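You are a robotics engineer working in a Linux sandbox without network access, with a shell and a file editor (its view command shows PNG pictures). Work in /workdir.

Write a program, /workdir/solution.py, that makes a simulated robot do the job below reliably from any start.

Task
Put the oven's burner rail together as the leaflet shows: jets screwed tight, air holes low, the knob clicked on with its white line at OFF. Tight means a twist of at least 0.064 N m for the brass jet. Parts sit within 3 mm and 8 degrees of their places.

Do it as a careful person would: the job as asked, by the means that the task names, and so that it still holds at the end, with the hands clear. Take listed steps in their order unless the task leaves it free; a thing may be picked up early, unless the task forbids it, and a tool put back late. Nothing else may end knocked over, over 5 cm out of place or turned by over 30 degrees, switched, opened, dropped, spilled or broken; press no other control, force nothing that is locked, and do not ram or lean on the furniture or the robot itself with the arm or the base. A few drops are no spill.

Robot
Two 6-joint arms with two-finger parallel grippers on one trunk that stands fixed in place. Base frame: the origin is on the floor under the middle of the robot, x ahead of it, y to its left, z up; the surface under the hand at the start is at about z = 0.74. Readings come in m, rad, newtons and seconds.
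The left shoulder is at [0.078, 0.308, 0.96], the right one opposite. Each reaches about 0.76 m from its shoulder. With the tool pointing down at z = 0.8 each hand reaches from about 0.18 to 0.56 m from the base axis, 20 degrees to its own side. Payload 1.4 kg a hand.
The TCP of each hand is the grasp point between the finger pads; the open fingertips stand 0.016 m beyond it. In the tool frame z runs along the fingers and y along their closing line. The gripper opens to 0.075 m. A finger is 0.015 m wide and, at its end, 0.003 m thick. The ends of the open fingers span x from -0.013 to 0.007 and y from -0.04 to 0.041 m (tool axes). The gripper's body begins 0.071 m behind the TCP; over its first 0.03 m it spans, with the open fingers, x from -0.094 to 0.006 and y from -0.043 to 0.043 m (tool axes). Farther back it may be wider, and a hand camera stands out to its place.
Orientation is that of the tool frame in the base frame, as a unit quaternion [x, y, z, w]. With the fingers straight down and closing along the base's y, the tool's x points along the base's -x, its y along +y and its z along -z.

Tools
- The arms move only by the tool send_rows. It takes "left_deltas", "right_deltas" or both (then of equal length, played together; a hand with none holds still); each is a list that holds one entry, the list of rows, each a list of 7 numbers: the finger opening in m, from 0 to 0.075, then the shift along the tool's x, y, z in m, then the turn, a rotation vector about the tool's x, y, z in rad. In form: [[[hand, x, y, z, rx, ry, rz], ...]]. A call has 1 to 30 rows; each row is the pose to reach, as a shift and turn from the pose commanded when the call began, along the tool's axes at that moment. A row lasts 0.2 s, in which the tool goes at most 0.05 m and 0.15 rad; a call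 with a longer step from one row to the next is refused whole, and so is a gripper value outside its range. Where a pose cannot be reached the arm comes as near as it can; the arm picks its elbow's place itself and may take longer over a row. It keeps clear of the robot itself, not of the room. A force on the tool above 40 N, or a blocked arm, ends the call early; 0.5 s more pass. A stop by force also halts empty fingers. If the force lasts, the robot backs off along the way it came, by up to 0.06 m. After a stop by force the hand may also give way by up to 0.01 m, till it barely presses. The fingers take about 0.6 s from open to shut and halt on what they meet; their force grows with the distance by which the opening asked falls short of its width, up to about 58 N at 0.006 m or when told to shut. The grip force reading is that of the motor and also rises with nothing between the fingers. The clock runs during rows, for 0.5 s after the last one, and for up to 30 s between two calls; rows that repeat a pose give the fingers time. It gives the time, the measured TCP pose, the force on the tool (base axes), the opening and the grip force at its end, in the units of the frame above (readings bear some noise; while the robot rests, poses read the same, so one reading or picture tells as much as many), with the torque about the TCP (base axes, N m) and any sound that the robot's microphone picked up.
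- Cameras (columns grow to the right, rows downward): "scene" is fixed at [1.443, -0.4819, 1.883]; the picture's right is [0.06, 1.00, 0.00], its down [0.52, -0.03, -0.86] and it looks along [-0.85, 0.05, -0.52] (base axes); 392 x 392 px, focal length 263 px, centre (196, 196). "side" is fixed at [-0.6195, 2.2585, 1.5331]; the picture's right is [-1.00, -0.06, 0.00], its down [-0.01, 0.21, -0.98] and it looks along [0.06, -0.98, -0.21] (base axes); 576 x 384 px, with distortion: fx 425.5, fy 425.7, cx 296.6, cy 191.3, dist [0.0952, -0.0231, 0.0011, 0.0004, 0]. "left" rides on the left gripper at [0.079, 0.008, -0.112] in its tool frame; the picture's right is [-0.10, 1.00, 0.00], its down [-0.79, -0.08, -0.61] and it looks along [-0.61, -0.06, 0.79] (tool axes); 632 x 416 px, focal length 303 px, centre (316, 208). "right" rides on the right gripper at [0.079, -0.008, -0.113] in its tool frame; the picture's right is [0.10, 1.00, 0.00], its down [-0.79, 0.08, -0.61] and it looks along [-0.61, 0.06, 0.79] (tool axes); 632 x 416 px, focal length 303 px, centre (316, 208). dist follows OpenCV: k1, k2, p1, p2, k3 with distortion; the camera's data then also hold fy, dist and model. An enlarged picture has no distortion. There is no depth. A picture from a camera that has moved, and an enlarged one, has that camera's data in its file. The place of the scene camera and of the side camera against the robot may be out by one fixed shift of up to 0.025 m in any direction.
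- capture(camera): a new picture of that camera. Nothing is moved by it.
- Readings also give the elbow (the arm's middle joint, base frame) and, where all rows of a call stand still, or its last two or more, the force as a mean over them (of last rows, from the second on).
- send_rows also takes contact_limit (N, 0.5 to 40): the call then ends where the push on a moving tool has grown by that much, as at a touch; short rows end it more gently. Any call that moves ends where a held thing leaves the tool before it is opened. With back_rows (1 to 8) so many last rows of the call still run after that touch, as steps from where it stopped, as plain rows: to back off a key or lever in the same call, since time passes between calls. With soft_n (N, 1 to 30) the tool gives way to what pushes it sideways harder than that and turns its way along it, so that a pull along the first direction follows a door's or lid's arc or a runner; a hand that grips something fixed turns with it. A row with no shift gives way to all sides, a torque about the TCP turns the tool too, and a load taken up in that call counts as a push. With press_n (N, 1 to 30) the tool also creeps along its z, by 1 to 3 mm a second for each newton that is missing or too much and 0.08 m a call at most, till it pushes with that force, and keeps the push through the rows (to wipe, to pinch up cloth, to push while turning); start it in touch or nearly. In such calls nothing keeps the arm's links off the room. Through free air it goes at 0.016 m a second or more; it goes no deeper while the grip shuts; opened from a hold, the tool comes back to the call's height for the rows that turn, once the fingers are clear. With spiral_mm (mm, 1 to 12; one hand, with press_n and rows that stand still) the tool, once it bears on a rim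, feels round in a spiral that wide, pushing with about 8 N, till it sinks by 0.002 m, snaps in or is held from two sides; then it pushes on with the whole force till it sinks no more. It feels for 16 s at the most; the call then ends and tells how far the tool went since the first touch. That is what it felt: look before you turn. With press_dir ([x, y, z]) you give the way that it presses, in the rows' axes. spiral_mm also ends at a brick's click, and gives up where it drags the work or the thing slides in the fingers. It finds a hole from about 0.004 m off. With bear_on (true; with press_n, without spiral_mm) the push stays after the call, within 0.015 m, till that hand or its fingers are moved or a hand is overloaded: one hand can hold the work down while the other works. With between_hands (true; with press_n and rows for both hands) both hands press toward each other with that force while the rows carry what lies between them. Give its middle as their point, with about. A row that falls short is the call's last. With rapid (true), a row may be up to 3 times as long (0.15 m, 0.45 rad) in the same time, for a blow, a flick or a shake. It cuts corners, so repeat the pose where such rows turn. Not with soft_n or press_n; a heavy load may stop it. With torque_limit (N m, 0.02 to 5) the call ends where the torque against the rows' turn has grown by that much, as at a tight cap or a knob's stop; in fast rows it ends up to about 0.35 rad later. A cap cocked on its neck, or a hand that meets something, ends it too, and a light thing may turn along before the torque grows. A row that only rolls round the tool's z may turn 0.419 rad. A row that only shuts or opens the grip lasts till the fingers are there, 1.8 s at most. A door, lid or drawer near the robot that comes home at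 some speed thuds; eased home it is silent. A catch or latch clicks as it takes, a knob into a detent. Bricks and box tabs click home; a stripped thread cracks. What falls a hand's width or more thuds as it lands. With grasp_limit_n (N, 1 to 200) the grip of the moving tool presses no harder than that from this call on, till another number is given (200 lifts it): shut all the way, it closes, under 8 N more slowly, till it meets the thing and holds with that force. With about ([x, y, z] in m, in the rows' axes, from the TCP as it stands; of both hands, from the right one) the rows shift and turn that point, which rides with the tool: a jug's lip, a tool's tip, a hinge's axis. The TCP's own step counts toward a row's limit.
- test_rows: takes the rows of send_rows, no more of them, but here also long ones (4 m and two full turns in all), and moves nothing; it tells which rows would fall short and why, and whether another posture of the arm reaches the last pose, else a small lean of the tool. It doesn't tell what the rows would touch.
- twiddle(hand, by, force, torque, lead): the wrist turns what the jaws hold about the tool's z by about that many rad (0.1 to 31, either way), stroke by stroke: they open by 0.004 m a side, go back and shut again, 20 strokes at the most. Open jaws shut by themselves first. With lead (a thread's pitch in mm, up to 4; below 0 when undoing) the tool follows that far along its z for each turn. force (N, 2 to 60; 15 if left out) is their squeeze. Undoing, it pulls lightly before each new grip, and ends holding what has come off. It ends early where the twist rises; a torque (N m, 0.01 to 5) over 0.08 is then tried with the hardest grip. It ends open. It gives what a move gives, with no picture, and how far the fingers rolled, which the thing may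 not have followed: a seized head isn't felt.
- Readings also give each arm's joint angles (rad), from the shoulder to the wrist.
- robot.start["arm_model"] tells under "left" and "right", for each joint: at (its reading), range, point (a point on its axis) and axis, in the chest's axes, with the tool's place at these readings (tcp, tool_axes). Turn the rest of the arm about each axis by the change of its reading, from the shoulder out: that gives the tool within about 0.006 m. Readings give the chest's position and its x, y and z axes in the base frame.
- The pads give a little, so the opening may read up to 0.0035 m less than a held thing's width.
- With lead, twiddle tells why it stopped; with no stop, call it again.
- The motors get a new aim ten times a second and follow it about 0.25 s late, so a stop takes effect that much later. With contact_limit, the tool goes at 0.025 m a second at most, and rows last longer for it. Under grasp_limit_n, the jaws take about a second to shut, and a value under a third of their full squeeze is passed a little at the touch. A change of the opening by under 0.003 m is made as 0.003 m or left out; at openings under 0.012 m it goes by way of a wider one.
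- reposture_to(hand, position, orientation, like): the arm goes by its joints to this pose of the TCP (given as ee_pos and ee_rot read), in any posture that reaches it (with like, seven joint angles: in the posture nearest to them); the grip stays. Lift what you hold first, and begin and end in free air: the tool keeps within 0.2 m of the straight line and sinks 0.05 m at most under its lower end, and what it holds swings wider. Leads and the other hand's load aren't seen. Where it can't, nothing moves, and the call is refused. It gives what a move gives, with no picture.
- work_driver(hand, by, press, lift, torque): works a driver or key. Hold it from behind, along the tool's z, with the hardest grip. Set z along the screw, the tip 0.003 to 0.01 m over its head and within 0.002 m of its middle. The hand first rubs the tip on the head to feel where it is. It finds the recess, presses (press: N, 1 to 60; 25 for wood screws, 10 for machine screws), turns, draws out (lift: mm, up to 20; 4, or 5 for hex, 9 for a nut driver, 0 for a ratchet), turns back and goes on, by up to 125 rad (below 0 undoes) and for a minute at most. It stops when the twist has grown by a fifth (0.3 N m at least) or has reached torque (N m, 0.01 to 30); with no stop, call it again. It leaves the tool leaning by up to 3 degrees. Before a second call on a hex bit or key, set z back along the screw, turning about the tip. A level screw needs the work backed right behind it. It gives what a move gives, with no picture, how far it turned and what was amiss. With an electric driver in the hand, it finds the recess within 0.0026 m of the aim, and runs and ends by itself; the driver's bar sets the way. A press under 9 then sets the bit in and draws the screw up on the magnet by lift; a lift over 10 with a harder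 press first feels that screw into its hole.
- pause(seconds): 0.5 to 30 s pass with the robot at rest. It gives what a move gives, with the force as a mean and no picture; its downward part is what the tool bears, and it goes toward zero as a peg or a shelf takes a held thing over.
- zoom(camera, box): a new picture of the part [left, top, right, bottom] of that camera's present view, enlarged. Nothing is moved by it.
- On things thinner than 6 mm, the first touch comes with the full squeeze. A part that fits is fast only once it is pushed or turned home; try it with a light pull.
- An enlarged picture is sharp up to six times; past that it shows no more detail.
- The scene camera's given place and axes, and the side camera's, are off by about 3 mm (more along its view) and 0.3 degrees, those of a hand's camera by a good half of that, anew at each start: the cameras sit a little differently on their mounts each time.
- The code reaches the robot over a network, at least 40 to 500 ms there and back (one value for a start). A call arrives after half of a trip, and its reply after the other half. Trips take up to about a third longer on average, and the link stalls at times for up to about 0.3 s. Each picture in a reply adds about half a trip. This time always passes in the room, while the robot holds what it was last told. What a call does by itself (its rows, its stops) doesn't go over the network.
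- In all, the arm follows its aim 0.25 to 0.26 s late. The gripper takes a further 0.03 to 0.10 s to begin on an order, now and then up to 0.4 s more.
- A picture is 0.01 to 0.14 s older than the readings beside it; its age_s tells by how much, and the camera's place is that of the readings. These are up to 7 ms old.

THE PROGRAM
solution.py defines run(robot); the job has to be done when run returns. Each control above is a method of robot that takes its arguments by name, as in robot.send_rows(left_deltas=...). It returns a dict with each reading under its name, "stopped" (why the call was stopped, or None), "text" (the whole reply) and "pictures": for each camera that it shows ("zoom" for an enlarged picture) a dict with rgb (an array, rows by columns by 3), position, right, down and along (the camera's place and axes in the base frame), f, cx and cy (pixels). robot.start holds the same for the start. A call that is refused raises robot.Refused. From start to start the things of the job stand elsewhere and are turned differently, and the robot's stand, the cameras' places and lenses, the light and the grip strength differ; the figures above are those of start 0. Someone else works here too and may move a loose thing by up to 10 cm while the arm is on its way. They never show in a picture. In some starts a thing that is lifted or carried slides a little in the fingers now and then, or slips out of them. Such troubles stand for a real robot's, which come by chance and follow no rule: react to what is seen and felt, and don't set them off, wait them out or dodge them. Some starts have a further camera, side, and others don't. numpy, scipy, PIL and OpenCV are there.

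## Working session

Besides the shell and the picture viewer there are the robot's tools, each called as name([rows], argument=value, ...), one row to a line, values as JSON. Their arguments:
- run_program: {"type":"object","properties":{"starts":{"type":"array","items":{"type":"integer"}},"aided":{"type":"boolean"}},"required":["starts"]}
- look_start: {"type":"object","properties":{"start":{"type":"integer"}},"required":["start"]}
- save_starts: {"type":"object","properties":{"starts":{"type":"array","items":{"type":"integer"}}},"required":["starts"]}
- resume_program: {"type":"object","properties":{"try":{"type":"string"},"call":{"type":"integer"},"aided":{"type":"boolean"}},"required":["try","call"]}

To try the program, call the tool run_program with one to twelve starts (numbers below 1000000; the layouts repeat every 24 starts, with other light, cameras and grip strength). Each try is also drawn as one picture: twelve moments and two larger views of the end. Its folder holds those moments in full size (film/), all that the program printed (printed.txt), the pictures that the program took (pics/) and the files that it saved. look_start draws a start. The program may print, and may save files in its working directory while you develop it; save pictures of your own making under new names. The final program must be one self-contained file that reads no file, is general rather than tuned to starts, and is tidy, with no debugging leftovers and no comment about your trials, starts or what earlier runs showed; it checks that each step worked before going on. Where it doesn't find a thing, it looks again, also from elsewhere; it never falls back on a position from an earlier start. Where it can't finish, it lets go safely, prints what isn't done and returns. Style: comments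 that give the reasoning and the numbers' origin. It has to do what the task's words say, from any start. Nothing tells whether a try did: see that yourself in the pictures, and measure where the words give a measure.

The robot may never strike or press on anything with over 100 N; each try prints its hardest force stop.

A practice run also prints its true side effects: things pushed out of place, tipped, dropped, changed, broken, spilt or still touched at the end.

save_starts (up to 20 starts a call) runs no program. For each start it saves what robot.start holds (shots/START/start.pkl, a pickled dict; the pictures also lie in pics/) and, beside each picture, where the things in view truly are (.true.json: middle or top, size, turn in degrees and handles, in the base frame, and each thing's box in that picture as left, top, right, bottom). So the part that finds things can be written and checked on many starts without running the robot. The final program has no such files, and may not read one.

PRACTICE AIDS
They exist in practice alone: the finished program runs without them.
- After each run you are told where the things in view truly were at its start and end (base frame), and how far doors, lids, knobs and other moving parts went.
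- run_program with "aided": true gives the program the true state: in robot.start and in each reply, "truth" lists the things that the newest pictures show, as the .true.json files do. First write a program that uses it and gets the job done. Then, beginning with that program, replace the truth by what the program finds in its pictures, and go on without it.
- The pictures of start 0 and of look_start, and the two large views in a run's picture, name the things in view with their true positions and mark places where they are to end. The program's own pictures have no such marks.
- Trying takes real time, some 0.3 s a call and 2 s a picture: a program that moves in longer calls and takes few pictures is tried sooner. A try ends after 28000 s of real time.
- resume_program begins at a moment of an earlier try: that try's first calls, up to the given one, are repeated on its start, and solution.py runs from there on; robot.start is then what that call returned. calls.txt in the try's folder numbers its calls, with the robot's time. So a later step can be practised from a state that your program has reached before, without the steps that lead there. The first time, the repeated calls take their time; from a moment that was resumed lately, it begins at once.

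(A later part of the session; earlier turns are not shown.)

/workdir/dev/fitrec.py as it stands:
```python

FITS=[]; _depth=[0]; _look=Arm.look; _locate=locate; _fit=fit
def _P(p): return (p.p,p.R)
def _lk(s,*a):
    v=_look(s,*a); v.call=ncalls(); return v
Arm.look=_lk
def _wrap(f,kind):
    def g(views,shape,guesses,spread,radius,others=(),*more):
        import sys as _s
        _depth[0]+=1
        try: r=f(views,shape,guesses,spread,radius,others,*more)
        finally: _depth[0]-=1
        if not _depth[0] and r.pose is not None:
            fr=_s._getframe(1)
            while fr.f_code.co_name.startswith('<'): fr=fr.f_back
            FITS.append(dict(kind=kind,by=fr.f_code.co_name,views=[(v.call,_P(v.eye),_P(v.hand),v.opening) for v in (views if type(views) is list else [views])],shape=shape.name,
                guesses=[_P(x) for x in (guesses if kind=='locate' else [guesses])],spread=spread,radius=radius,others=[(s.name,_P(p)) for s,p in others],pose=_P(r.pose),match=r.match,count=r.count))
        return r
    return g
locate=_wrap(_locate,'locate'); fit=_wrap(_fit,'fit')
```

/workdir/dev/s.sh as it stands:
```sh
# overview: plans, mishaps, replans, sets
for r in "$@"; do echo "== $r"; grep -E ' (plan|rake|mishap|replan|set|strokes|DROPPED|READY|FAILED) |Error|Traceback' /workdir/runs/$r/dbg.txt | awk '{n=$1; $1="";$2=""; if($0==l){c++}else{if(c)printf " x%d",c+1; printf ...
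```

```bash
cd /workdir; ls; wc src/*.py; ls runs | tail -20; T=60 sh dev/s.sh 043_start183 043_start168 043_start165 043_start179
```

```text
dev
pics
runs
shots
solution.py
src
start0
   219   1150   8127 src/a_geom.py
    88    849   5125 src/b_shapes.py
   340   2585  18438 src/c_view.py
   306   1999  15845 src/d_arm.py
   116    722   5744 src/e_world.py
   292   2257  16941 src/f_planner.py
   228   1942  14864 src/g_scout.py
   455   2761  23943 src/h_job.py
  2044  14265 109027 total
041_start165
041_start166
041_start168
041_start170
041_start172
041_start175
041_start177
041_start179
042_start166
042_start168
042_start170
042_start180
042_start182
042_start183
042_start185
042_start187
043_start165
043_start168
043_start179
043_start183
== 043_start183

69 DROPPED first mixer tube [477,-22,752]
78 plan L brje [421,-2,760] az21 t35 w18
97 READY first mixer tube 1
97 set [331,104,762] az30 t-38 el90
131 DROPPED middle mixer tube [546,85,766]
137 rake L [537,94,799] az-85 t20 [-24,-2,-22]
157 rake L [530,89,782] az-79 t20 [-24,-4,-4]
169 plan L shmitu [508,86,772] az-64 t45 w25
180 mishap stopped in row 3 (L hand): the held thing left the tool; the commanded pose is now the me
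188 plan L shmitu [513,92,771] az-63 t52 w25
198 READY middle mixer tube 4
198 set [399,173,785] az-90 t-38 el90
234 DROPPED first jet [473,73,750]
239 rake L [465,73,770] az-84 t20 [-24,-2,-6]
259 plan L brje [448,77,761] az-84 t45 w18
271 READY first jet 2
271 set [408,86,763] az45 t-32 el90
== 043_start168

82 DROPPED first mixer tube [419,-17,754]
103 plan L brje [341,10,760] az-109 t40 w18
116 READY first mixer tube 1
116 set [361,213,761] az90 t-38 el90
153 DROPPED middle mixer tube [510,74,762]
161 rake L [507,87,799] az-97 t20 [-24,2,-22]
178 plan L shmitu [481,84,772] az-68 t45 w25
181 plan L shmitu [480,84,772] az-68 t45 w25
191 READY middle mixer tube 3
191 set [439,212,784] az-105 t-38 el90
227 DROPPED first jet [440,82,749]
232 mishap no hand can get at the brass jet x3
288 plan R brje [482,-23,787] az84 t52 w18
294 replan [0. 0. 0.] [0. 0. 0.]
303 mishap no hand can get at the brass jet x4
380 FAILED first jet
== 043_start165

78 DROPPED first mixer tube [421,59,755]
85 plan L brje [363,158,760] az27 t35 w18
95 READY first mixer tube 1
95 set [327,168,763] az45 t-38 el90
130 DROPPED middle mixer tube [503,4,764]
152 rake L [511,22,798] az-86 t28 [24,1,-22]
164 rake L [516,5,793] az-76 t28 [24,6,-16]
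176 plan L shmitu [531,9,773] az-59 t28 w25
192 READY middle mixer tube 3
192 set [421,319,763] az-15 t20 el0
234 DROPPED first jet [499,8,760]
253 mishap no hand can get at the brass jet
269 plan L brje [504,-18,800] az-82 t52 w18
275 replan [0. 0. 0.] [0. 0. 0.]
305 mishap no hand can get at the brass jet x2
407 plan R labuhe [355,-87,766] az45 t20 w56
418 READY first jet 5
418 set [359,-40,768] az45 t20 el90
== 043_start179

65 replan [0. 0. 0.] [0. 0. 0.]
65 FAILED to lay first mixer tube
90 DROPPED middle mixer tube [427,201,766]
97 rake L [420,190,797] az-91 t-0 [-25,0,-20]
111 rake L [419,207,796] az-90 t-0 [-25,-0,-18]
123 rake L [419,210,797] az-90 t20 [-25,-0,-20]
135 rake L [422,209,798] az-90 t20 [-25,-0,-20]
147 rake L [421,210,797] az-94 t10 [-24,1,-18]
159 rake L [422,210,797] az-90 t20 [-25,0,-20]
171 rake L [419,189,796] az-90 t-0 [-25,0,-18]
187 rake L [422,192,798] az-89 t20 [-25,-0,-22]
199 FAILED middle mixer tube
```

```bash
cd /workdir; cat dev/x_rake.py; cat dev/mk.sh; cat dev/s.sh; cat dev/v.sh
```

```text
import types
def lay(job,shape,at,n):
    W,P=job.world,job.planner
    spot=W.rail@(np.array(at)*MM+np.array(n)*(shape.radius+0.026)); best=(np.inf,)
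    for part in [p for p in W.loose() if p.shape is shape]:
        picks=P.picks(part)
        with W.without([part]):
            for cost,hand,hold in picks:
                if shape in TUBES and abs(tilt_of(hand))<37*DEG: continue
                for c,h,then in P.settings(hold,spot):
                    if abs(then.pose.R[:,2]@W.rail.R[:,0])>.985 and cost+c<best[0]: best=cost+c,hand,hold,h,then
    if len(best)==1: return None
    _,hand,hold,h,then=best; arm=hold.arm
    job.pick(hand,hold)
    if not job.hold: return None
    job.travel(arm,h.shifted(UP*.03)); arm.settle(h.shifted(UP*.003)); part=job.let_go(then.pose)
    if not job.scout.check(arm,part): job.scout.forget(part); job.find_all(); part=W.parts[-1]
    N=W.rail.R@np.array(n,float); gap=(part.mid-W.rail@(np.array(at)*MM))@N-shape.radius
    hands=[Pose(np.r_[(part.mid+N*(shape.radius+.012))[:2],spot[2]+.024],pointing(heading(W.rail.R[:,0])+a,t)) for a in (0,np.pi) for t in TILTS if abs(t)<45*DEG]
    c,arm,h=min(((P.cost(a,h,0.0,.04),a,h) for a in job.arms for h in hands),key=lambda e:e[0])
    if not np.isfinite(c): return None
    job.travel(arm,h.shifted(UP*.04)); arm.set_grip(0.001); arm.settle(h)
    arm.press([(h.shifted(-N*(gap+.009)*k/8),0) for k in range(1,9)]); job.rise(arm,.05); arm.set_grip(.075)
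    part.pose=part.pose.shifted(-N*gap); job.scout.forget(part)
    return part
def main(robot):
    job=Job(robot); job.take_stock(); W,P=job.world,job.planner
    front=-1 if W.rail.R[0,1]>0 else 1
    cases=[(3,(42,-65,0),(0,-1,0)),(4,(-60,12.7,9.7),(0,-1,0)),(0,(-60,-65,0),(0,-1,0))] if front<0 else [(3,(0,65,0),(0,1,0)),(4,(-60,12.7,9.7),(0,-1,0)),(0,(-60,12.7,9.7),(0,-1,0))]
    for k,at,n in cases:
        seat=job.seats[k]; part=None
        for _ in range(2):
            try: part=part or lay(job,seat.shape,at,n)
            except Mishap as m:
                DEBUG('mishap',m); job.recover()
                if job.hold: job.set_down()
                job.find_all()
        if not part: DEBUG('FAILED','to lay',seat.name); continue
        for other in W.loose():
            if other.shape is seat.shape: other.seat=types.SimpleNamespace(pose=lambda rail,rel=W.rail.inv()@other.pose:rail@rel)
        DEBUG('DROPPED',seat.name,mm(part.mid)); P.troubled.clear()
        for n in range(8):
            try:
                if job.hold: DEBUG('READY',seat.name,n); job.set_down(); break
                job.fetch(seat)
            except Mishap as m:
                DEBUG('mishap',m); job.recover()
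                if job.searches>=2: return
        else: DEBUG('FAILED',seat.name); return
cd /workdir; cat src/*.py dev/rec.py dev/fitrec.py dev/dbg.py $1 > solution.py; python3 -c "import solution"
# overview: plans, mishaps, replans, sets
for r in "$@"; do echo "== $r"; grep -E ' (plan|rake|mishap|replan|set|strokes|DROPPED|READY|FAILED) |Error|Traceback' /workdir/runs/$r/dbg.txt | awk '{n=$1; $1="";$2=""; if($0==l){c++}else{if(c)printf " x%d",c+1; printf "\n%s%s",n,substr($0,2,100); c=0}; l=$0} END{print ""}' | sed -e 's/\.[0-9]//g' -e 's/left/L/' -e 's/right/R/' | tail -${T:-40}; done
# usage: v.sh run from to [exclude-regex]
awk -v a=$2 -v b=$3 '$1+0>=a && $1+0<=b || !($1 ~ /^[0-9]+$/)' /workdir/runs/$1/dbg.txt | grep -v -E " (${4:-rail|identify}) " | grep -v 'check.*False' | sed -e 's/\["[a-z]* joints allow[^"]*"\]*//' -e 's/the commanded pose is now the measured one//' | cut -c1-${W:-170}
```

```bash
cd /workdir; cat src/a_geom.py src/b_shapes.py
```

```text
import collections
import contextlib
import functools
import itertools

import cv2
import numpy as np
from scipy import ndimage, signal
from scipy.spatial import Delaunay, KDTree
from scipy.spatial.transform import Rotation

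MM = 0.001
DEG = np.pi / 180
EX, EY, UP = np.eye(3)


# ---------------------------------------------------------------------------- geometry

def turn(vector):
    return Rotation.from_rotvec(vector).as_matrix()


def turn_vector(R):
    return Rotation.from_matrix(R).as_rotvec()


def unit(v):
    return v / (np.linalg.norm(v, axis=-1, keepdims=True) + 1e-12)


def wrap(angle):
    return (angle + np.pi) % (2 * np.pi) - np.pi


def heading(v):
    return np.arctan2(v[1], v[0])


def level(angle):
    return np.array([np.cos(angle), np.sin(angle), 0.0])


def elevation(pose):
    """Angle of a thing's z axis above the level: 90 degrees when it stands upright."""
    return np.arcsin(np.clip(pose.R[2, 2], -1, 1))


class Pose:
    """A rigid placement. pose @ pose chains two, pose @ points maps points."""

    def __init__(self, p=(0, 0, 0), R=np.eye(3)):
        self.p, self.R = np.array(p, float), R

    def __matmul__(self, other):
        if isinstance(other, Pose):
            return Pose(self @ other.p, self.R @ other.R)
        return np.asarray(other, float) @ self.R.T + self.p

    def inv(self):
        return Pose(-self.p @ self.R, self.R.T)

    def shifted(self, d):
        return Pose(self.p + d, self.R)

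    def nudged(self, e):
        """Shifted by e[:3] and turned about its own origin by e[3:], in the outer axes."""
        return Pose(self.p + e[:3], turn(e[3:]) @ self.R)

    def swung(self, vector, about):
        Q = turn(vector)
        return Pose(about + Q @ (self.p - about), Q @ self.R)

    def minus(self, other):
        """The nudge that takes other to self."""
        return np.r_[self.p - other.p, turn_vector(self.R @ other.R.T)]


def stations(length, step):
    n = max(2, int(length / step))
    return (np.arange(n)[:, None] + 0.5) / n


def line(a, b, step):
    a, b = np.asarray(a, float), np.asarray(b, float)
    points = a + stations(np.linalg.norm(b - a), step) * (b - a)
    return points, np.broadcast_to(unit(b - a), points.shape)


class Block:
    """A box with rounded edges, sizes in mm."""

    def __init__(self, xs, ys, zs, rounding=0.0, drawn="all"):
        lo, hi = np.array([xs, ys, zs], float).T * MM
        self.mid, self.half, self.r, self.drawn = (lo + hi) / 2, (hi - lo) / 2, rounding * MM, drawn

    def gap(self, X):
        d = np.abs(X - self.mid) - self.half + self.r
        return np.linalg.norm(np.maximum(d, 0), axis=-1) + np.minimum(d.max(-1), 0) - self.r

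    def skin(self):
        return self.mid + self.half * np.array(list(itertools.product((-1, 1), repeat=3)))

    def edges(self, eye, step):
        """Only edges against the background: a rounded crease has no sharp line."""
        core = self.half - self.r
        for a, b, c in {"all": ((0, 1, 2), (1, 0, 2), (2, 0, 1)), "top": ((0, 1, 2), (1, 0, 2)), "none": ()}[self.drawn]:
            for sb, sc in ((1, 1), (-1, 1), (1, -1), (-1, -1))[:4 if self.drawn == "all" else 2]:
                p, run = self.mid.copy(), np.eye(3)[a] * core[a]
                p[[b, c]] += sb * core[b], sc * core[c]
                vb, vc = sb * (eye - p)[b], sc * (eye - p)[c]
                if (vb > 0) != (vc > 0) and core[a] > MM:
                    p[[b, c]] += self.r * unit(np.array([sb * abs(vc), sc * abs(vb)]))
                    yield line(p - run, p + run, step)


class Cone:
    """An upright cylinder or cone from (radius, height) to (radius, height), in mm."""

    def __init__(self, foot, top, at=(0, 0)):
        (self.r0, self.z0), (self.r1, self.z1) = np.array([foot, top], float) * MM
        self.at = np.r_[at, 0] * MM
        self.slope = (self.r1 - self.r0) / (self.z1 - self.z0)

    def gap(self, X):
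        X = X - self.at
        r, z, height = np.hypot(X[..., 0], X[..., 1]) - self.r0, X[..., 2] - self.z0, self.z1 - self.z0
        side = (r - self.slope * np.clip(z, 0, height)) / np.hypot(1, self.slope)
        nearest = np.clip((z + self.slope * r) / (1 + self.slope ** 2), 0, height)   # on the mantle
        return np.where(side > 0, np.hypot(r - self.slope * nearest, z - nearest), np.maximum(side, np.maximum(-z, z - height)))

    def skin(self):
        shares = np.linspace(0, 1, 2 + int((self.z1 - self.z0) / (15 * MM)))
        return np.array([self.at + level(a) * (self.r0 + s * (self.r1 - self.r0)) + UP * (self.z0 + s * (self.z1 - self.z0))
                         for s in shares for a in np.arange(0, 360, 22.5) * DEG])

    def edges(self, eye, step):
        e = eye - self.at
        cos = (self.r0 + self.slope * (e[2] - self.z0)) / (np.hypot(e[0], e[1]) + 1e-9)
        for sign in (1, -1) if abs(cos) < 0.95 else ():
            out = level(heading(e) + sign * np.arccos(cos))
            yield line(self.at + out * self.r0 + UP * self.z0, self.at + out * self.r1 + UP * self.z1, step)


class Ring:
    """A level circle that shows as an edge (radius and height in mm)."""

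    def __init__(self, r, z, at=(0, 0)):
        self.r, self.mid = r * MM, np.r_[at, z] * MM

    def edges(self, eye, step):
        a = 2 * np.pi * stations(2 * np.pi * self.r, min(step, self.r / 2))
        yield self.mid + self.r * (np.cos(a) * EX + np.sin(a) * EY), np.cos(a) * EY - np.sin(a) * EX


class Patch:
    """A printed level rectangle, in mm."""

    def __init__(self, xs, ys, z):
        self.corners = np.array([(xs[i], ys[j], z) for i, j in ((0, 0), (1, 0), (1, 1), (0, 1))]) * MM

    def edges(self, eye, step):
        for k in range(4):
            yield line(self.corners[k - 1], self.corners[k], step)


class Placed:
    """A shape at a pose, as a piece of a larger one. It only hides other edges."""

    def __init__(self, shape, pose):
        self.shape, self.pose = shape, pose

    def gap(self, X):
        return self.shape.gap(self.pose.inv() @ X)

    def skin(self):
        return self.pose @ self.shape.skin

    def edges(self, eye, step):
        return ()


class Shape:
    """A thing as a set of such pieces, within a given radius of its z axis and a height."""

    def __init__(self, name, radius, height, pieces):
        self.name, self.radius, self.height, self.pieces = name, radius * MM, height * MM, pieces
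        self.solids = [piece for piece in pieces if hasattr(piece, "gap")]
        self.skin = np.concatenate([solid.skin() for solid in self.solids])
        self.mid = UP * self.height / 2
        self.size = np.hypot(self.radius, self.height / 2)

    def gap(self, X):
        """Distance of points from the surface, negative inside."""
        return np.min([solid.gap(X) for solid in self.solids], axis=0)

    def edges(self, eye, step):
        found = [edge for piece in self.pieces for edge in piece.edges(eye, step)]
        return tuple(np.concatenate(column) for column in zip(*found))

    def yellow(self, X):
        """Which edge points show as a step in yellowness."""
        return np.zeros(len(X), bool)


class Loose(Shape):
    """A loose part. holds: (height on its axis, width, direction of the closing line or None
    for any), in mm. rests: (elevation of its axis, turn about it) in which it can lie, the usual
    first. lean: how far it may lean when let go and still come to stand. Angles in degrees.
    weight: in N. flip: the half turn that only a mark on the part tells, if there is one."""

    def __init__(self, name, radius, height, pieces, holds, rests, lean, weight, flip=None):
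        super().__init__(name, radius, height, pieces)
        self.rests, self.lean, self.weight, self.flip = np.array(rests) * DEG, lean * DEG, weight, flip
        self.holds = [(z * MM, width * MM, across) for z, width, across in holds]
        self.round = all(across is None for _, _, across in holds)

    def resting(self, spot, R):
        """The pose of this orientation with the middle over a spot and the lowest point on it."""
        return Pose(np.r_[spot[:2] - (R @ self.mid)[:2], spot[2] - (self.skin @ R[2]).min()], R)


# ---------------------------------------------------------------------------- the things
# Sizes were measured in the hand cameras' pictures, weights by how far they make the arm sag.

TABLE = 0.74

# The rail's frame: x along the bar, y from the valve toward the bar (which is OFF), z = 0 on the table.
STUDS = [np.array([x, 30, 38]) * MM for x in (-85, 0, 85)]   # their feet, on the bar
SHAFT = np.array([42.6, -36, 29.5]) * MM                     # its foot, on the valve block


class Rail(Shape):
    BAR = Block((-120.2, 120.2), (12.7, 47.1), (10.3, 38.5), 4.3)

    def __init__(self, mounted=()):
        super().__init__("burner rail", 150, 47, [
            Block((-135, 135), (-65, 65), (0, 9.7), 1.5, "top"),   # base plate
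            self.BAR,
            Block((14, 71), (-64.6, -7.6), (10, 28.9), 0, "none"),   # valve block ...
            Patch((13.7, 71.3), (-64.9, -7.3), 29.2),                # ... and its white top
            Patch((-110, -10), (-53.1, -17.1), 10.4),                # label
            Block((-136, -120), (22, 38), (15, 32), 0, "none"),      # brass inlet
            Block((38, 47), (-8, 13), (15, 26), 0, "none"),          # brass pipe to the valve
            Cone((2.9, 29), (2.9, 40), (42.6, -36)), Ring(1.9, 41.8, (42.6, -36)),
            *(piece for x in (-85, 0, 85) for piece in
              (Cone((3.9, 38), (3.9, 46), (x, 30)), Ring(2.9, 47, (x, 30)), Ring(3.9, 38.3, (x, 30)))),
            *mounted])

    def yellow(self, X):
        """The bar's edges: by brightness, the leaflet's dark foot just behind them would pass for one."""
        return np.abs(self.BAR.gap(X)) < 0.05 * MM


RAIL = Rail()
JET = Loose("brass jet", 9, 22, [
    Cone((8.9, 0), (8.95, 16)), Cone((8.95, 16), (3.9, 22)), Ring(4.9, 0), Ring(8.9, 0), Ring(8.95, 16), Ring(3.9, 22)],
    [(11, 18, None)], [(0, 0), (90, 0), (-90, 0)], 22, 0.3, Pose(UP * 16 * MM, turn(EX * np.pi)))
LONG_TUBE, SHORT_TUBE = TUBES = [Loose(name + " mixer tube", 12.4, h, [
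    Cone((12.35, 0), (12.35, h)), Ring(12.35, 0), Ring(9.4, 0), Ring(12.35, h), Ring(9.4, h)],
    [(z, 24.7, None) for z in heights], [(90, 0), (0, 0)], 8, h / 80, Pose(UP * h * MM, turn(EX * np.pi)))
    for name, h, heights in (("long", 75, (55, 38, 20)), ("short", 50, (36, 18)))]
AIR_HOLE, AIR_HOLE_RADIUS = 24 * MM, 3.95 * MM   # above a tube's lower end
LARGE_HEAD, SMALL_HEAD = (Loose(name + " burner head", r, 26, [
    Cone((18, 0), (18, 14)), Cone((r, 14), (r, 23)), Cone((r, 23), (0.6 * r, 26)), Ring(18, 0), Ring(r, 14), Ring(r, 23)],
    [(17, 2 * r, None)], [(90, 0), (-90, 0), (0, 0), (tipped, 0)], 25, weight)
    for name, r, tipped, weight in (("large", 28, 40, 1.5), ("small", 21, 14, 1.0)))
KNOB = Loose("gas knob", 17, 26, [
    Cone((16.9, 0), (16.9, 8)), Ring(16.9, 0), Ring(16.9, 8), Block((-6, 6), (-16, 16), (8, 26), 2, "top"),
    Patch((-1.35, 1.35), (2, 14.8), 26.1)],
    [(18, 12, EX), (18, 32, EY), (8, 34, None)],
    [(90, 0), (-31, 0), (-31, 180), (-3, 90), (-3, -90), (-90, 0)], 42, 0.1, Pose(R=turn(UP * np.pi)))
BRASS = [SMALL_HEAD, JET]
KIT = {JET: 3, LONG_TUBE: 2, SHORT_TUBE: 1, LARGE_HEAD: 2, SMALL_HEAD: 1, KNOB: 1}

# The hand, in the tool frame.
PAD = np.array([1.2, 0, 11]) * MM                    # where a part's axis should cross the pads
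TIPS = np.array([[7, 0, 16], [-4.5, 0, 16]]) * MM    # the corners of the fingers' ends
CAMERA = np.array([79, 0, -112]) * MM


def finger_gap(X, opening):
    """Distance of points from the fingers and the gripper's body, roughly."""
    x, y, z = X[..., 0], np.abs(X[..., 1]) - opening / 2, X[..., 2]
    back = 16 * MM - z
    finger = np.max([x - 7 * MM, (-x - 4.5 * MM - 0.92 * back) / 1.36, -x - 94 * MM, -y, y - 3 * MM - 0.3 * back, -back], axis=0)
    body = np.max([x - 9 * MM, -x - 94 * MM, np.abs(X[..., 1]) - 60 * MM, z + 58 * MM], axis=0)
    return np.minimum(finger, body)


def behind_hand(X, eye, opening):
    """Which points the hand hides from its own camera."""
    length = np.linalg.norm(X - eye, axis=-1, keepdims=True)
    steps = np.linspace(0.07, 0.16, 31)[:, None, None]
    return (finger_gap(eye + np.minimum(steps, length - MM) * (X - eye) / length, opening) < 0.4 * MM).any(0)


@functools.lru_cache
def hand_skin(opening_mm):
    """Points on the hand, and the room that each needs: the tips are placed by sight, while an
    error of 3 degrees moves a point the more the farther back it is."""
    points = [(x, side * (opening_mm / 2 + y), 16 - back) for back in (0, 5, 12, 20, 30, 40, 52, 64, 76)
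              for x in np.linspace(7, -4.5 - 0.92 * back, 2 + back // 12) for y in (0, 3 + 0.28 * back) for side in (1, -1)]
    points += [(x, y, z) for x in np.linspace(-94, 7, 8) for y in np.linspace(-45, 45, 7) for z in (-66, -85, -105, -130)
               if z == -66 or x in (-94, 7) or abs(y) == 45]
    around = unit(np.array([v for v in itertools.product((-1, 0, 1), repeat=3) if any(v)]))
    points = np.concatenate([np.array(points) * MM, CAMERA + around * (22, 28, 22) * MM, CAMERA - (0.04, 0, 0) + around * 16 * MM])
    return points, 1.5 * MM + 0.05 * np.hypot(points[:, 0], points[:, 2] - 16 * MM)
```

```bash
cd /workdir; cat src/c_view.py src/e_world.py
```

```text
# ---------------------------------------------------------------------------- seeing

RAY = np.geomspace(0.7, 110, 30)[:, None, None] * MM   # where a line of sight is tested
YELLOW = unit(np.array([1, 1, -2]))                    # in red, green and blue


def screened(X, eye, things):
    """Which points these things hide from an eye."""
    sight, screen = X + RAY * unit(eye - X), np.zeros(len(X), bool)
    for shape, pose in things:
        near = np.linalg.norm(sight - pose @ shape.mid, axis=-1) < shape.size
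        if near.any():
            hidden = np.zeros(near.shape, bool)
            hidden[near] = shape.gap(pose.inv() @ sight[near]) < -0.1 * MM
            screen |= hidden.any(0)
    return screen


class View:
    """A picture with the true place of its camera, as well as that is known."""

    def __init__(self, picture, eye, hand, opening):
        self.rgb, self.eye, self.hand, self.opening = picture["rgb"], eye, hand, opening
        self.f, self.centre = picture["f"], np.array([picture["cx"], picture["cy"]]) - 0.5
        self.extent = np.array(self.rgb.shape[1::-1])
        # In logarithms a step of colour is as high in shadow as in light; the 20 grey
        # levels keep the grain of black areas from counting.
        self.log = np.log(self.rgb.astype(np.float32) + 20)
        self.blurs = {}

    def blurred(self, sigma):
        if sigma not in self.blurs:
            self.blurs[sigma] = cv2.GaussianBlur(self.log, (0, 0), sigma)
        return self.blurs[sigma]

    def pixels(self, X):
        d = self.eye.inv() @ X
        return self.centre + self.f * d[..., :2] / np.maximum(d[..., 2:], MM)

    def pixel_size(self, point):
        return max((point - self.eye.p) @ self.eye.R[:, 2], 0.03) / self.f

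    def rays(self, u):
        return np.concatenate([(u - self.centre) / self.f, np.ones(u.shape[:-1] + (1,))], -1) @ self.eye.R.T

    def on_plane(self, u, z):
        rays = self.rays(u)
        return self.eye.p + rays * (z - self.eye.p[2]) / np.minimum(rays[..., 2:], -1e-3)

    def sample(self, image, u):
        u = u.astype(np.float32)
        return cv2.remap(image, u[..., 0], u[..., 1], cv2.INTER_LINEAR, borderMode=cv2.BORDER_REPLICATE)

    def open_to(self, X, others=()):
        """Which points are in the picture and hidden neither by the fingers nor by others."""
        u = self.pixels(X)
        seen = ((u > 4) & (u < self.extent - 5)).all(-1) & ~behind_hand(self.hand.inv() @ X, self.hand.inv() @ self.eye.p, self.opening)
        return seen & ~screened(X, self.eye.p, others)

    def outline(self, shape, pose, others=(), spacing=7):
        """Visible edge points in the shape's frame, their pixels and their normals in the picture."""
        step = spacing * self.pixel_size(pose @ shape.mid)
        points, tangents = shape.edges(pose.inv() @ self.eye.p, step)
        X = pose @ points
        u = self.pixels(X)
        run = self.pixels(pose @ (points + tangents * step / spacing)) - u
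        keep = self.open_to(X, [(shape, pose), *others]) & (np.linalg.norm(run, axis=1) > 0.2)
        return points[keep], u[keep], unit(run[keep])[:, ::-1] * (1, -1)

    def find_edges(self, u, normals, reach, yellow):
        """Offset along each normal to the best edge within reach pixels, and that edge's height.
        At the points marked yellow, only the step in yellowness counts as height."""
        s = np.arange(-reach - 2, reach + 2.1, 0.5)
        image, profile = self.blurred(0.9 if reach < 7 else 1.6), 0
        for aside in (-2, 0, 2):
            at = (u + aside * normals[:, ::-1] * (1, -1))[:, None] + s[:, None] * normals[:, None]
            profile = profile + self.sample(image, at) / 3
        steps, s = profile[:, 4:] - profile[:, :-4], s[2:-2]
        rise = np.linalg.norm(steps, axis=2)
        a, b, c = rise[:, :-2], rise[:, 1:-1], rise[:, 2:]
        height = np.where(yellow[:, None], ndimage.maximum_filter1d(np.abs(steps[:, 1:-1] @ YELLOW), 7), b)
        merit = np.sqrt(height) * ((b >= a) & (b > c)) * np.exp(-0.5 * (s[1:-1] / (0.8 * reach)) ** 2)
        k = np.arange(len(u)), merit.argmax(1)
        offset = s[1:-1][k[1]] + 0.25 * (a - c)[k] / np.minimum((a - 2 * b + c)[k], -1e-9)
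        return offset, height[k] * (merit[k] > 0)


def edge_field(image, faint):
    """Direction of an image's edges, as a complex number of the doubled angle (so that light-dark and
    dark-light count alike). Its length is near 1 where the slope per pixel is well above faint."""
    g = (cv2.Sobel(image, -1, 1, 0) + 1j * cv2.Sobel(image, -1, 0, 1)) / 8
    return ((g * g).sum(2) / ((np.abs(g) ** 2).sum(2) + faint ** 2)).astype(np.complex64)


def shares(u, spacing):
    """How much each point of an outline counts. Rings seen edge-on heap their points on one
    line, which would otherwise outvote all the rest."""
    return 3 / np.maximum(KDTree(u).query_ball_point(u, 1.2 * spacing, return_length=True), 3)


def grain(shape):
    """The step (m) in which a shape is sought."""
    return max(0.5 * MM, shape.size / 70)


def search(view, shape, guesses, spread, radius, others):
    """Slide the outline of each guess over the picture, up to radius (m) from where it is
    expected. Gives the guesses moved to their best match, best first."""
    mid = guesses[0] @ shape.mid
    scale = max(1.0, grain(shape) / view.pixel_size(mid))
    n = int(radius / view.pixel_size(mid) / scale) + 1
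    small = cv2.resize(view.log, None, fx=1 / scale, fy=1 / scale, interpolation=cv2.INTER_AREA)
    field = np.pad(edge_field(cv2.GaussianBlur(small, (0, 0), 0.9), 0.05), n + 2)
    ranked, prior = [], np.linalg.inv(spread[:3, :3])
    for guess in guesses:
        _, u, normals = view.outline(shape, guess, others, spacing=2.5 * scale)
        total = np.zeros((2 * n + 1, 2 * n + 1), np.complex64)
        weights = shares(u, 2.5 * scale)
        for (col, row), normal, weight in zip(np.round((u + 0.5) / scale - 0.5).astype(int) + 2, normals, weights):
            total += field[row:row + 2 * n + 1, col:col + 2 * n + 1] * np.complex64(weight * complex(*normal) ** -2)
        row, col = np.unravel_index(total.real.argmax(), total.shape)
        mid = guess @ shape.mid
        ray = view.rays(view.pixels(mid) + scale * np.array([col - n, row - n]))
        there = view.eye.p + ray * (ray @ prior @ (mid - view.eye.p)) / (ray @ prior @ ray)   # the likeliest point on it
        ranked.append((total.real.max() / (weights.sum() + 8), guess.shifted(there - mid)))
    return [pose for _, pose in sorted(ranked, key=lambda entry: -entry[0])]


class Fit:
    """A measured pose, its covariance, and the share of the outline that lies on edges."""

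    def __init__(self, pose, cov=None, match=0.0, count=0):
        self.pose, self.cov, self.match, self.count = pose, cov, match, count


def fit(views, shape, guess, spread, reach, others=(), start=None):
    """Draw the outline of a shape onto the edges in the views, from the guess or another start within
    reach (m) of them. spread is the covariance of the guess; it holds what the pictures can't tell."""
    pose, prior = start or guess, np.linalg.inv(spread)
    for shrink in (1, 0.7, 0.5, 0.35, 0.2, 0.1, 0.1):
        rows = []
        for view in views:
            points, u, normals = view.outline(shape, pose, others)
            if len(points):
                size = view.pixel_size(pose @ shape.mid)
                within = int(np.clip(reach * shrink / size, 3, 40))
                offset, height = view.find_edges(u, normals, within, shape.yellow(points))
                slopes = [((view.pixels(pose.nudged(e) @ points) - u) * normals).sum(1) / 1e-5 for e in 1e-5 * np.eye(6)]
                # Neighbouring points share their errors (0.4 px of grain, 0.12 mm of shape),
                # so each is given three times that.
                error = np.full(len(u), np.hypot(0.4, 0.12 * MM / size))
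                rows.append(np.column_stack([*slopes, offset, height, error, np.maximum(within / 4, error), shares(u, 7)]))
        if sum(map(len, rows)) < 12:
            return Fit(guess)
        rows = np.concatenate(rows)
        A, (offset, height, error, slack, share) = rows[:, :6], rows[:, 6:].T
        clear = height ** 2 / (height ** 2 + 0.06 ** 2)
        step = np.zeros(6)
        for _ in range(5):
            weight = clear / (1 + ((offset - A @ step) / (1.5 * slack)) ** 2) ** 2 / (3 * error) ** 2
            cov = np.linalg.inv(A.T * weight @ A + prior)
            step = cov @ (A.T * weight @ offset - prior @ pose.minus(guess))
        pose = pose.nudged(step)
    on_edge = clear * np.exp(-0.5 * ((offset - A @ step) / (1.5 * error)) ** 2)
    # A thing of another size fits too, at another distance; so a long way from the guess counts against it.
    way = pose.minus(guess)
    return Fit(pose, cov, np.average(on_edge, weights=share) - 0.01 * max(way @ prior @ way - 6, 0), len(rows))


def best_of(fits):
    return max(fits, key=lambda found: found.match)


def locate(view, shape, guesses, spread, radius, others=()):
    """The best Fit of a shape within radius (m) of some guesses."""
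    return best_of(fit([view], shape, pose, spread, 3.5 * grain(shape), others)
                   for pose in search(view, shape, guesses, spread, radius, others)[:3])


def spread_of(shift_mm, turn_deg, axes=np.eye(3)):
    """A covariance from standard deviations along and about some axes."""
    Q = np.kron(np.eye(2), axes)
    return Q @ np.diag(np.r_[np.ones(3) * shift_mm * MM, np.ones(3) * turn_deg * DEG] ** 2) @ Q.T


def mantle(view, shape, pose, heights, cell, others=()):
    """The near side of a tube unrolled into a picture with a row for each height, and where that is in view."""
    facing = heading(pose.inv() @ view.eye.p)
    rim = np.array([level(facing + a) for a in np.arange(-1.15, 1.15, cell / shape.radius)]) * shape.radius
    X = pose @ (rim + UP * heights[:, None, None])
    return view.sample(view.blurred(0.9), view.pixels(X)), view.open_to(X.reshape(-1, 3), others).reshape(X.shape[:2])


def lying_tube(shape, pose):
    return shape in TUBES and abs(elevation(pose)) < 45 * DEG


def vetted(view, shape, found, others):
    """A Fit with its match corrected if it is a lying tube's. Steel mirrors the wood, which blurs that outline,
    while any two parallel lines fit it. What marks it are streaks that run along it and stop at both its ends."""
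    if not lying_tube(shape, found.pose):
        return found
    image, seen = mantle(view, shape, found.pose, np.arange(-6 * MM, shape.height + 6.5 * MM, MM), MM, others)
    grey = np.ma.array(image.mean(-1), mask=~seen)[9:-9]
    along, across = np.abs(grey[3:] - grey[:-3]).mean(), np.abs(grey[:, 3:] - grey[:, :-3]).mean()
    steps = [np.ma.array(np.linalg.norm(image[a] - image[b], axis=1), mask=~(seen[a] & seen[b])).mean() for a, b in ((1, 11), (-2, -12))]
    # On real ones, grey changes at least twice as fast across as along, and colour by 0.3 or more at an end.
    streaked = seen.mean() > 0.2 and across > 1.6 * along + 0.015 and all(np.ma.filled(step, 1) > 0.22 for step in steps)
    return Fit(found.pose, found.cov, (found.match + 0.1) * bool(streaked), found.count)


def air_hole(view, shape, pose):
    """How far below a tube's middle an air hole shows, or 0. On the unrolled mantle it is a circle."""
    cell = 0.5 * MM
    heights = np.arange(AIR_HOLE - 8 * MM, shape.height - AIR_HOLE + 8 * MM, cell)
    image, seen = mantle(view, shape, pose, heights, cell)
    field = edge_field(image, 0.02) * seen
    rows, cols = np.mgrid[-10:11, -10:11] * cell
    ring = np.exp(-0.5 * ((np.hypot(rows, cols) - AIR_HOLE_RADIUS) / (0.7 * cell)) ** 2)
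    score = signal.fftconvolve(field, ring / ring.sum() * np.exp(-2j * np.arctan2(rows, cols)), "same").real.max(1)
    near = np.abs(heights - heights[score.argmax()]) < 1.5 * cell
    below = shape.height / 2 - np.average(heights[near], weights=score[near] - score[near].min() + 1e-6)
    return below * (score.max() > 0.5 and abs(abs(below) - shape.height / 2 + AIR_HOLE) < 1.5 * MM)


def white_line(view, shape, pose):
    """How much more green than 3 mm to either side the red knob shows where its white line should be."""
    X = pose @ (np.array([[(x, y, 26.2) for y in range(5, 13)] for x in np.arange(-4.5, 4.6, 0.5)]) * MM)
    green = view.sample(view.blurred(0.9), view.pixels(X))[..., 1]
    seen = view.open_to(X.reshape(-1, 3), [(shape, pose)]).reshape(green.shape).all(0)
    # Doubled, since the line is often in the hand's shadow.
    return 2 * max(((green[6:-6] - np.maximum(green[:-12], green[12:])) * seen).mean(1).max(), 0)


def mark_vote(view, shape, pose):
    """1 if a part's mark clearly shows where this pose has it, -1 if at the other end, else 0."""
    if shape.flip is None:
        return 0
    poses = pose, pose @ shape.flip
    if shape in TUBES:   # the short one's holes are just 1 mm off its middle; they are measured to 0.25 mm
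        lead, least = air_hole(view, shape, pose), 0.4 * MM
    elif shape is JET:   # its marks are the bore and the cone, which make 0.1 to 0.25 of the outline's match
        here, there = (fit([view], shape, p, spread_of(2, 2), MM).match for p in poses)
        lead, least = here - there, 0.05
    else:
        here, there = (white_line(view, shape, p) for p in poses)
        lead, least = here - there, 0.2 + min(here, there)
    return int(np.sign(lead)) * (abs(lead) > least)


@functools.lru_cache(8)
def colours(view):
    """Masks of a whole picture. Yellowness (log green - log blue) is the same all over the wood,
    in light and shade: 0.25 above that of the grey gripper. Brass lies 0.4 higher still."""
    log = cv2.GaussianBlur(np.log(view.rgb.astype(np.float32) + 8), (0, 0), 1.0)
    red, yellow, light = log[..., 0] - log[..., 1], log[..., 1] - log[..., 2], log[..., 1]
    u = np.mgrid[2:view.extent[0]:4, 2:view.extent[1]:4].T
    far = view.eye.p + 0.3 * unit(view.rays(u)).reshape(-1, 3)
    hand = behind_hand(view.hand.inv() @ far, view.hand.inv() @ view.eye.p, view.opening).reshape(u.shape[:2])
    hand = cv2.resize(hand.astype(np.uint8), tuple(view.extent)) > 0
    above_grey = yellow - np.median(yellow[hand])
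    wood = (above_grey > 0.1) & (above_grey < 0.5) & ~hand
    wood |= not wood.any()
    red, yellow, light = (x - np.median(x[wood]) for x in (red, yellow, light))
    clear = ~ndimage.binary_dilation(hand, iterations=6)
    glare = (view.rgb[..., 0] > 240) & (above_grey > 0.03) & (yellow < 0)   # overexposed wood loses its colour
    wood = ((np.abs(yellow) < 0.11) & (np.abs(red) < 0.15) | glare) & ~hand
    return {"wood": wood, "not wood": ~wood, "clear": clear,
            "brass": (yellow > 0.22) & (red < 0.45), "red": (red > 0.4) & (yellow < 0.15),
            "grey": (yellow < -0.11) & (red < 0.1) & (light < -0.25)}


def silhouette(view, solids, pose, rim):
    """Mask of a thing in a picture, widened by rim (m)."""
    mask = np.zeros(view.rgb.shape[:2], np.uint8)
    for solid in solids:
        X = pose @ solid.skin()
        if ((view.eye.inv() @ X)[:, 2] > 0.02).all():
            hull = cv2.convexHull(view.pixels(X).astype(np.int32))
            cv2.fillConvexPoly(mask, hull, 1)
            cv2.polylines(mask, [hull], True, 1, 1 + int(2 * rim / view.pixel_size(X.mean(0))))
    return mask > 0


def blobs(view, colour, things, sizes):
    """The pixels of each patch of a colour that no known thing explains, that lies among wood
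    or known things, and that is from sizes[0] to sizes[1] (m) long."""
    masks = colours(view)
    known = erased = np.zeros(view.rgb.shape[:2], bool)
    for shape, pose in things:
        known = known | silhouette(view, shape.solids, pose, 5 * MM)
        # On the rail's dark plate, brass and red still stand out.
        erased = erased | silhouette(view, shape.solids[shape is RAIL and colour in ("brass", "red"):], pose, 5 * MM)
    mask = ndimage.binary_closing(masks[colour] & masks["clear"] & ~erased, iterations=2)
    labels, count = ndimage.label(ndimage.binary_opening(ndimage.binary_fill_holes(mask)))
    for label in range(1, count + 1):
        blob = labels == label
        u = np.argwhere(blob)[:, ::-1].astype(float)
        point = view.on_plane(u.mean(0), TABLE + 0.02)
        length = np.ptp(u, axis=0).max() * view.pixel_size(point)
        if sizes[0] < length < sizes[1] and 0.1 < point[0] < 0.85 and -0.55 < point[1] < 0.75:
            around = ndimage.binary_dilation(blob, iterations=8) & ~ndimage.binary_dilation(blob, iterations=3) & masks["clear"]
            if not things or (masks["wood"] | known)[around].mean() > 0.5:
                yield u


def mouths(view, things, least):
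    """Pixels at which the dark bore of an upright tube may show. Steel mirrors the wood, so colour
    doesn't find it; but redrawn as seen from above, the bore is a dark circle of known size. least: the
    share of that circle that must be an edge from dark to light."""
    cell, bore = 1.5 * MM, 9.4 * MM
    X = np.array([0.12, -0.5, TABLE + 0.06]) + cell * np.moveaxis(np.mgrid[:450, :800, :1][..., 0], 0, -1)
    u = view.pixels(X)
    clear = colours(view)["clear"].copy()
    for shape, pose in things:
        if shape is not RAIL:
            clear &= ~silhouette(view, shape.solids, pose, 3 * MM)
    flat = view.sample(view.blurred(0.9), u).mean(-1)
    slope = np.array(np.gradient(flat))
    slope /= np.hypot(np.hypot(*slope), 0.04)
    offsets = np.mgrid[-9:10, -9:10] * cell
    ring = np.exp(-0.5 * ((np.hypot(*offsets) - bore) / (0.6 * cell)) ** 2)
    score = sum(cv2.filter2D(g, -1, ring * d / bore / ring.sum()) for g, d in zip(slope, offsets))
    score *= view.sample(clear.astype(np.float32), u) * ((u > 0) & (u < view.extent)).all(-1)
    peaks = (score > least) & (score == ndimage.maximum_filter(score, 15))
    return u[peaks]


def spun(shape, pose):
    """A pose and, where that shows, the same turned about its axis by up to 40 degrees."""
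    return [pose] if shape.round else [pose @ Pose(R=turn(UP * a * DEG)) for a in range(-40, 41, 8)]


def lying_at(shape, rests, spot):
    """The poses in which a part may rest at a spot, in 36 headings where that shows."""
    headings = np.arange(36) * (5 if shape in TUBES else 10) * DEG
    return [shape.resting(spot, turn(UP * a) @ turn(EY * (np.pi / 2 - rise)) @ turn(UP * spin)) for rise, spin in rests
            for a in ([0] if shape.round and abs(rise) > 1.5 else headings)]


# ---------------------------------------------------------------------------- what is where

class Part:
    def __init__(self, shape, pose):
        self.shape, self.pose = shape, pose
        self.seat, self.circled = None, False   # circled: looked at from all sides, as it rests now
        self.votes = int(shape.flip is None)   # how many more views have borne the pose out than its flip

    @property
    def mid(self):
        return self.pose @ self.shape.mid

    def count(self, vote):
        self.votes = int(np.clip(self.votes + vote, -2, 2))


class World:
    """The rail, the parts, and a map of whatever else stands on the table."""

    CELL = 0.01
    CORNER = np.array([0.0, -0.7, TABLE])
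    GRID = CORNER + CELL * np.moveaxis(np.mgrid[:95, :155, :34], 0, -1)

    def __init__(self, calibration):
        self.calibration, self.parts = calibration, []
        self.empty = np.zeros(self.GRID.shape[:3], bool)
        self.clutter = np.ones(self.GRID.shape[:3])   # distance from those other things
        self.table = None   # the hull of where the things first stood, which is table for sure

    @property
    def rail(self):
        return self.calibration.rail

    def things(self, but=None):
        parts = [(part.shape, part.pose) for part in self.parts if part is not but]
        return parts if self.rail is None else [(RAIL, self.rail), *parts]

    def loose(self):
        return [part for part in self.parts if not part.seat]

    @contextlib.contextmanager
    def without(self, parts):
        """For planning: the world as it would be with these parts taken away."""
        everything, self.parts = self.parts, [part for part in self.parts if part not in parts]
        try:
            yield
        finally:
            self.parts = everything

    def assembly(self):
        """The rail with all that is on it, as one shape."""
        return Rail(Placed(part.shape, part.seat.pose(Pose())) for part in self.parts if part.seat)

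    def floor(self, point):
        """Height of what a part at this place lies on: the table or the rail."""
        column = np.r_[point[:2], TABLE] + UP * np.arange(40)[:, None] * MM
        return column[np.flatnonzero(np.r_[True, RAIL.gap(self.rail.inv() @ column[1:]) <= 0])[-1], 2]

    def landing(self, view, u, height):
        """Where a part rests if a pixel shows the point that lies this high (m) in it."""
        for z in TABLE + np.array([38, 28, 9, 0]) * MM:   # bar, valve, plate, table
            spot = view.on_plane(u, z + height)
            if self.floor(spot) > z - 2 * MM:
                return np.r_[spot[:2], self.floor(spot)]

    def clutter_at(self, X):
        cells = np.clip(np.round((X - self.CORNER) / self.CELL).astype(int), 0, np.array(self.clutter.shape) - 1)
        return self.clutter[tuple(cells.T)]

    def carve(self, views):
        """Where a line of sight ends on wood or on a known thing, it has met nothing else.
        Things stand on the table, so all above such a line is empty as well."""
        low = self.GRID[:, :, :18]
        for view in views:
            masks = colours(view)
            known = np.any([silhouette(view, shape.solids, pose, 7 * MM) for shape, pose in self.things()], axis=0)
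            free = ndimage.binary_erosion(ndimage.binary_opening(~(masks["wood"] | known)) == 0, iterations=4) & masks["clear"]
            col, row = np.moveaxis(np.clip(view.pixels(low), 0, view.extent - 1).astype(int), -1, 0)
            self.empty[:, :, :18] |= free[row, col]
        # Only the leaflet behind the rail stands higher than that. It leans back by 35 degrees; 2 cells in 5 allow for 22.
        behind = (self.GRID[:, :, 0, 0] > self.rail.p[0]) & (np.abs(self.GRID[:, :, 0, 1] - self.rail.p[1]) < 0.3)
        self.empty[:, :, 17] |= ~behind
        for k in range(1, self.empty.shape[2]):
            self.empty[:, :, k] |= self.empty[:, :, k - 1]
            self.empty[1:, :, k] |= self.empty[:-1, :, k] & behind[1:] & (k > 2 and k % 5 in (1, 3))
        # Nearer or farther right than all the things, the table soon ends, and floor would pass for clutter.
        points = np.concatenate([pose @ shape.skin for shape, pose in self.things()])[:, :2]
        inward = (self.GRID[..., :2] > np.minimum(points.min(0), self.rail.p[:2] - (0, 0.25))).all(-1)
        solid = ndimage.binary_opening(~self.empty & inward, np.ones((2, 2, 1)))
        self.table = Delaunay(points)
        self.clutter = (ndimage.distance_transform_edt(~solid) - 0.5) * self.CELL

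    def rooms(self, X, needs):
        """How much more room than they need these points have: from the table, the clutter and each thing."""
        rooms = [(X[:, 2] - TABLE - needs).min(), (self.clutter_at(X) - needs).min()]
        for shape, pose in self.things():
            near = (np.linalg.norm(X - pose @ shape.mid, axis=1) < shape.size + 0.04) & (X[:, 2] < pose.p[2] + shape.height + 0.06)
            if near.any():
                rooms.append((shape.gap(pose.inv() @ X[near]) - needs[near]).min())
        return np.array(rooms)

    def hand_rooms(self, hand, opening, load=None):
        points, needs = hand_skin(round(opening / MM))
        if load is not None:
            points, needs = np.r_[points, load], np.r_[needs, np.zeros(len(load))]
        return self.rooms(hand @ points, needs)

    def bare_spots(self, but=None):
        """Points of the table, and how far each is from any thing."""
        points = self.GRID[::2, ::2, 0].reshape(-1, 3)
        room = self.clutter[::2, ::2, 0].ravel() * (self.table.find_simplex(points[:, :2]) >= 0)
        for shape, pose in self.things(but):
            room = np.minimum(room, shape.gap(pose.inv() @ (points + UP * 8 * MM)))
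        return points, room
```

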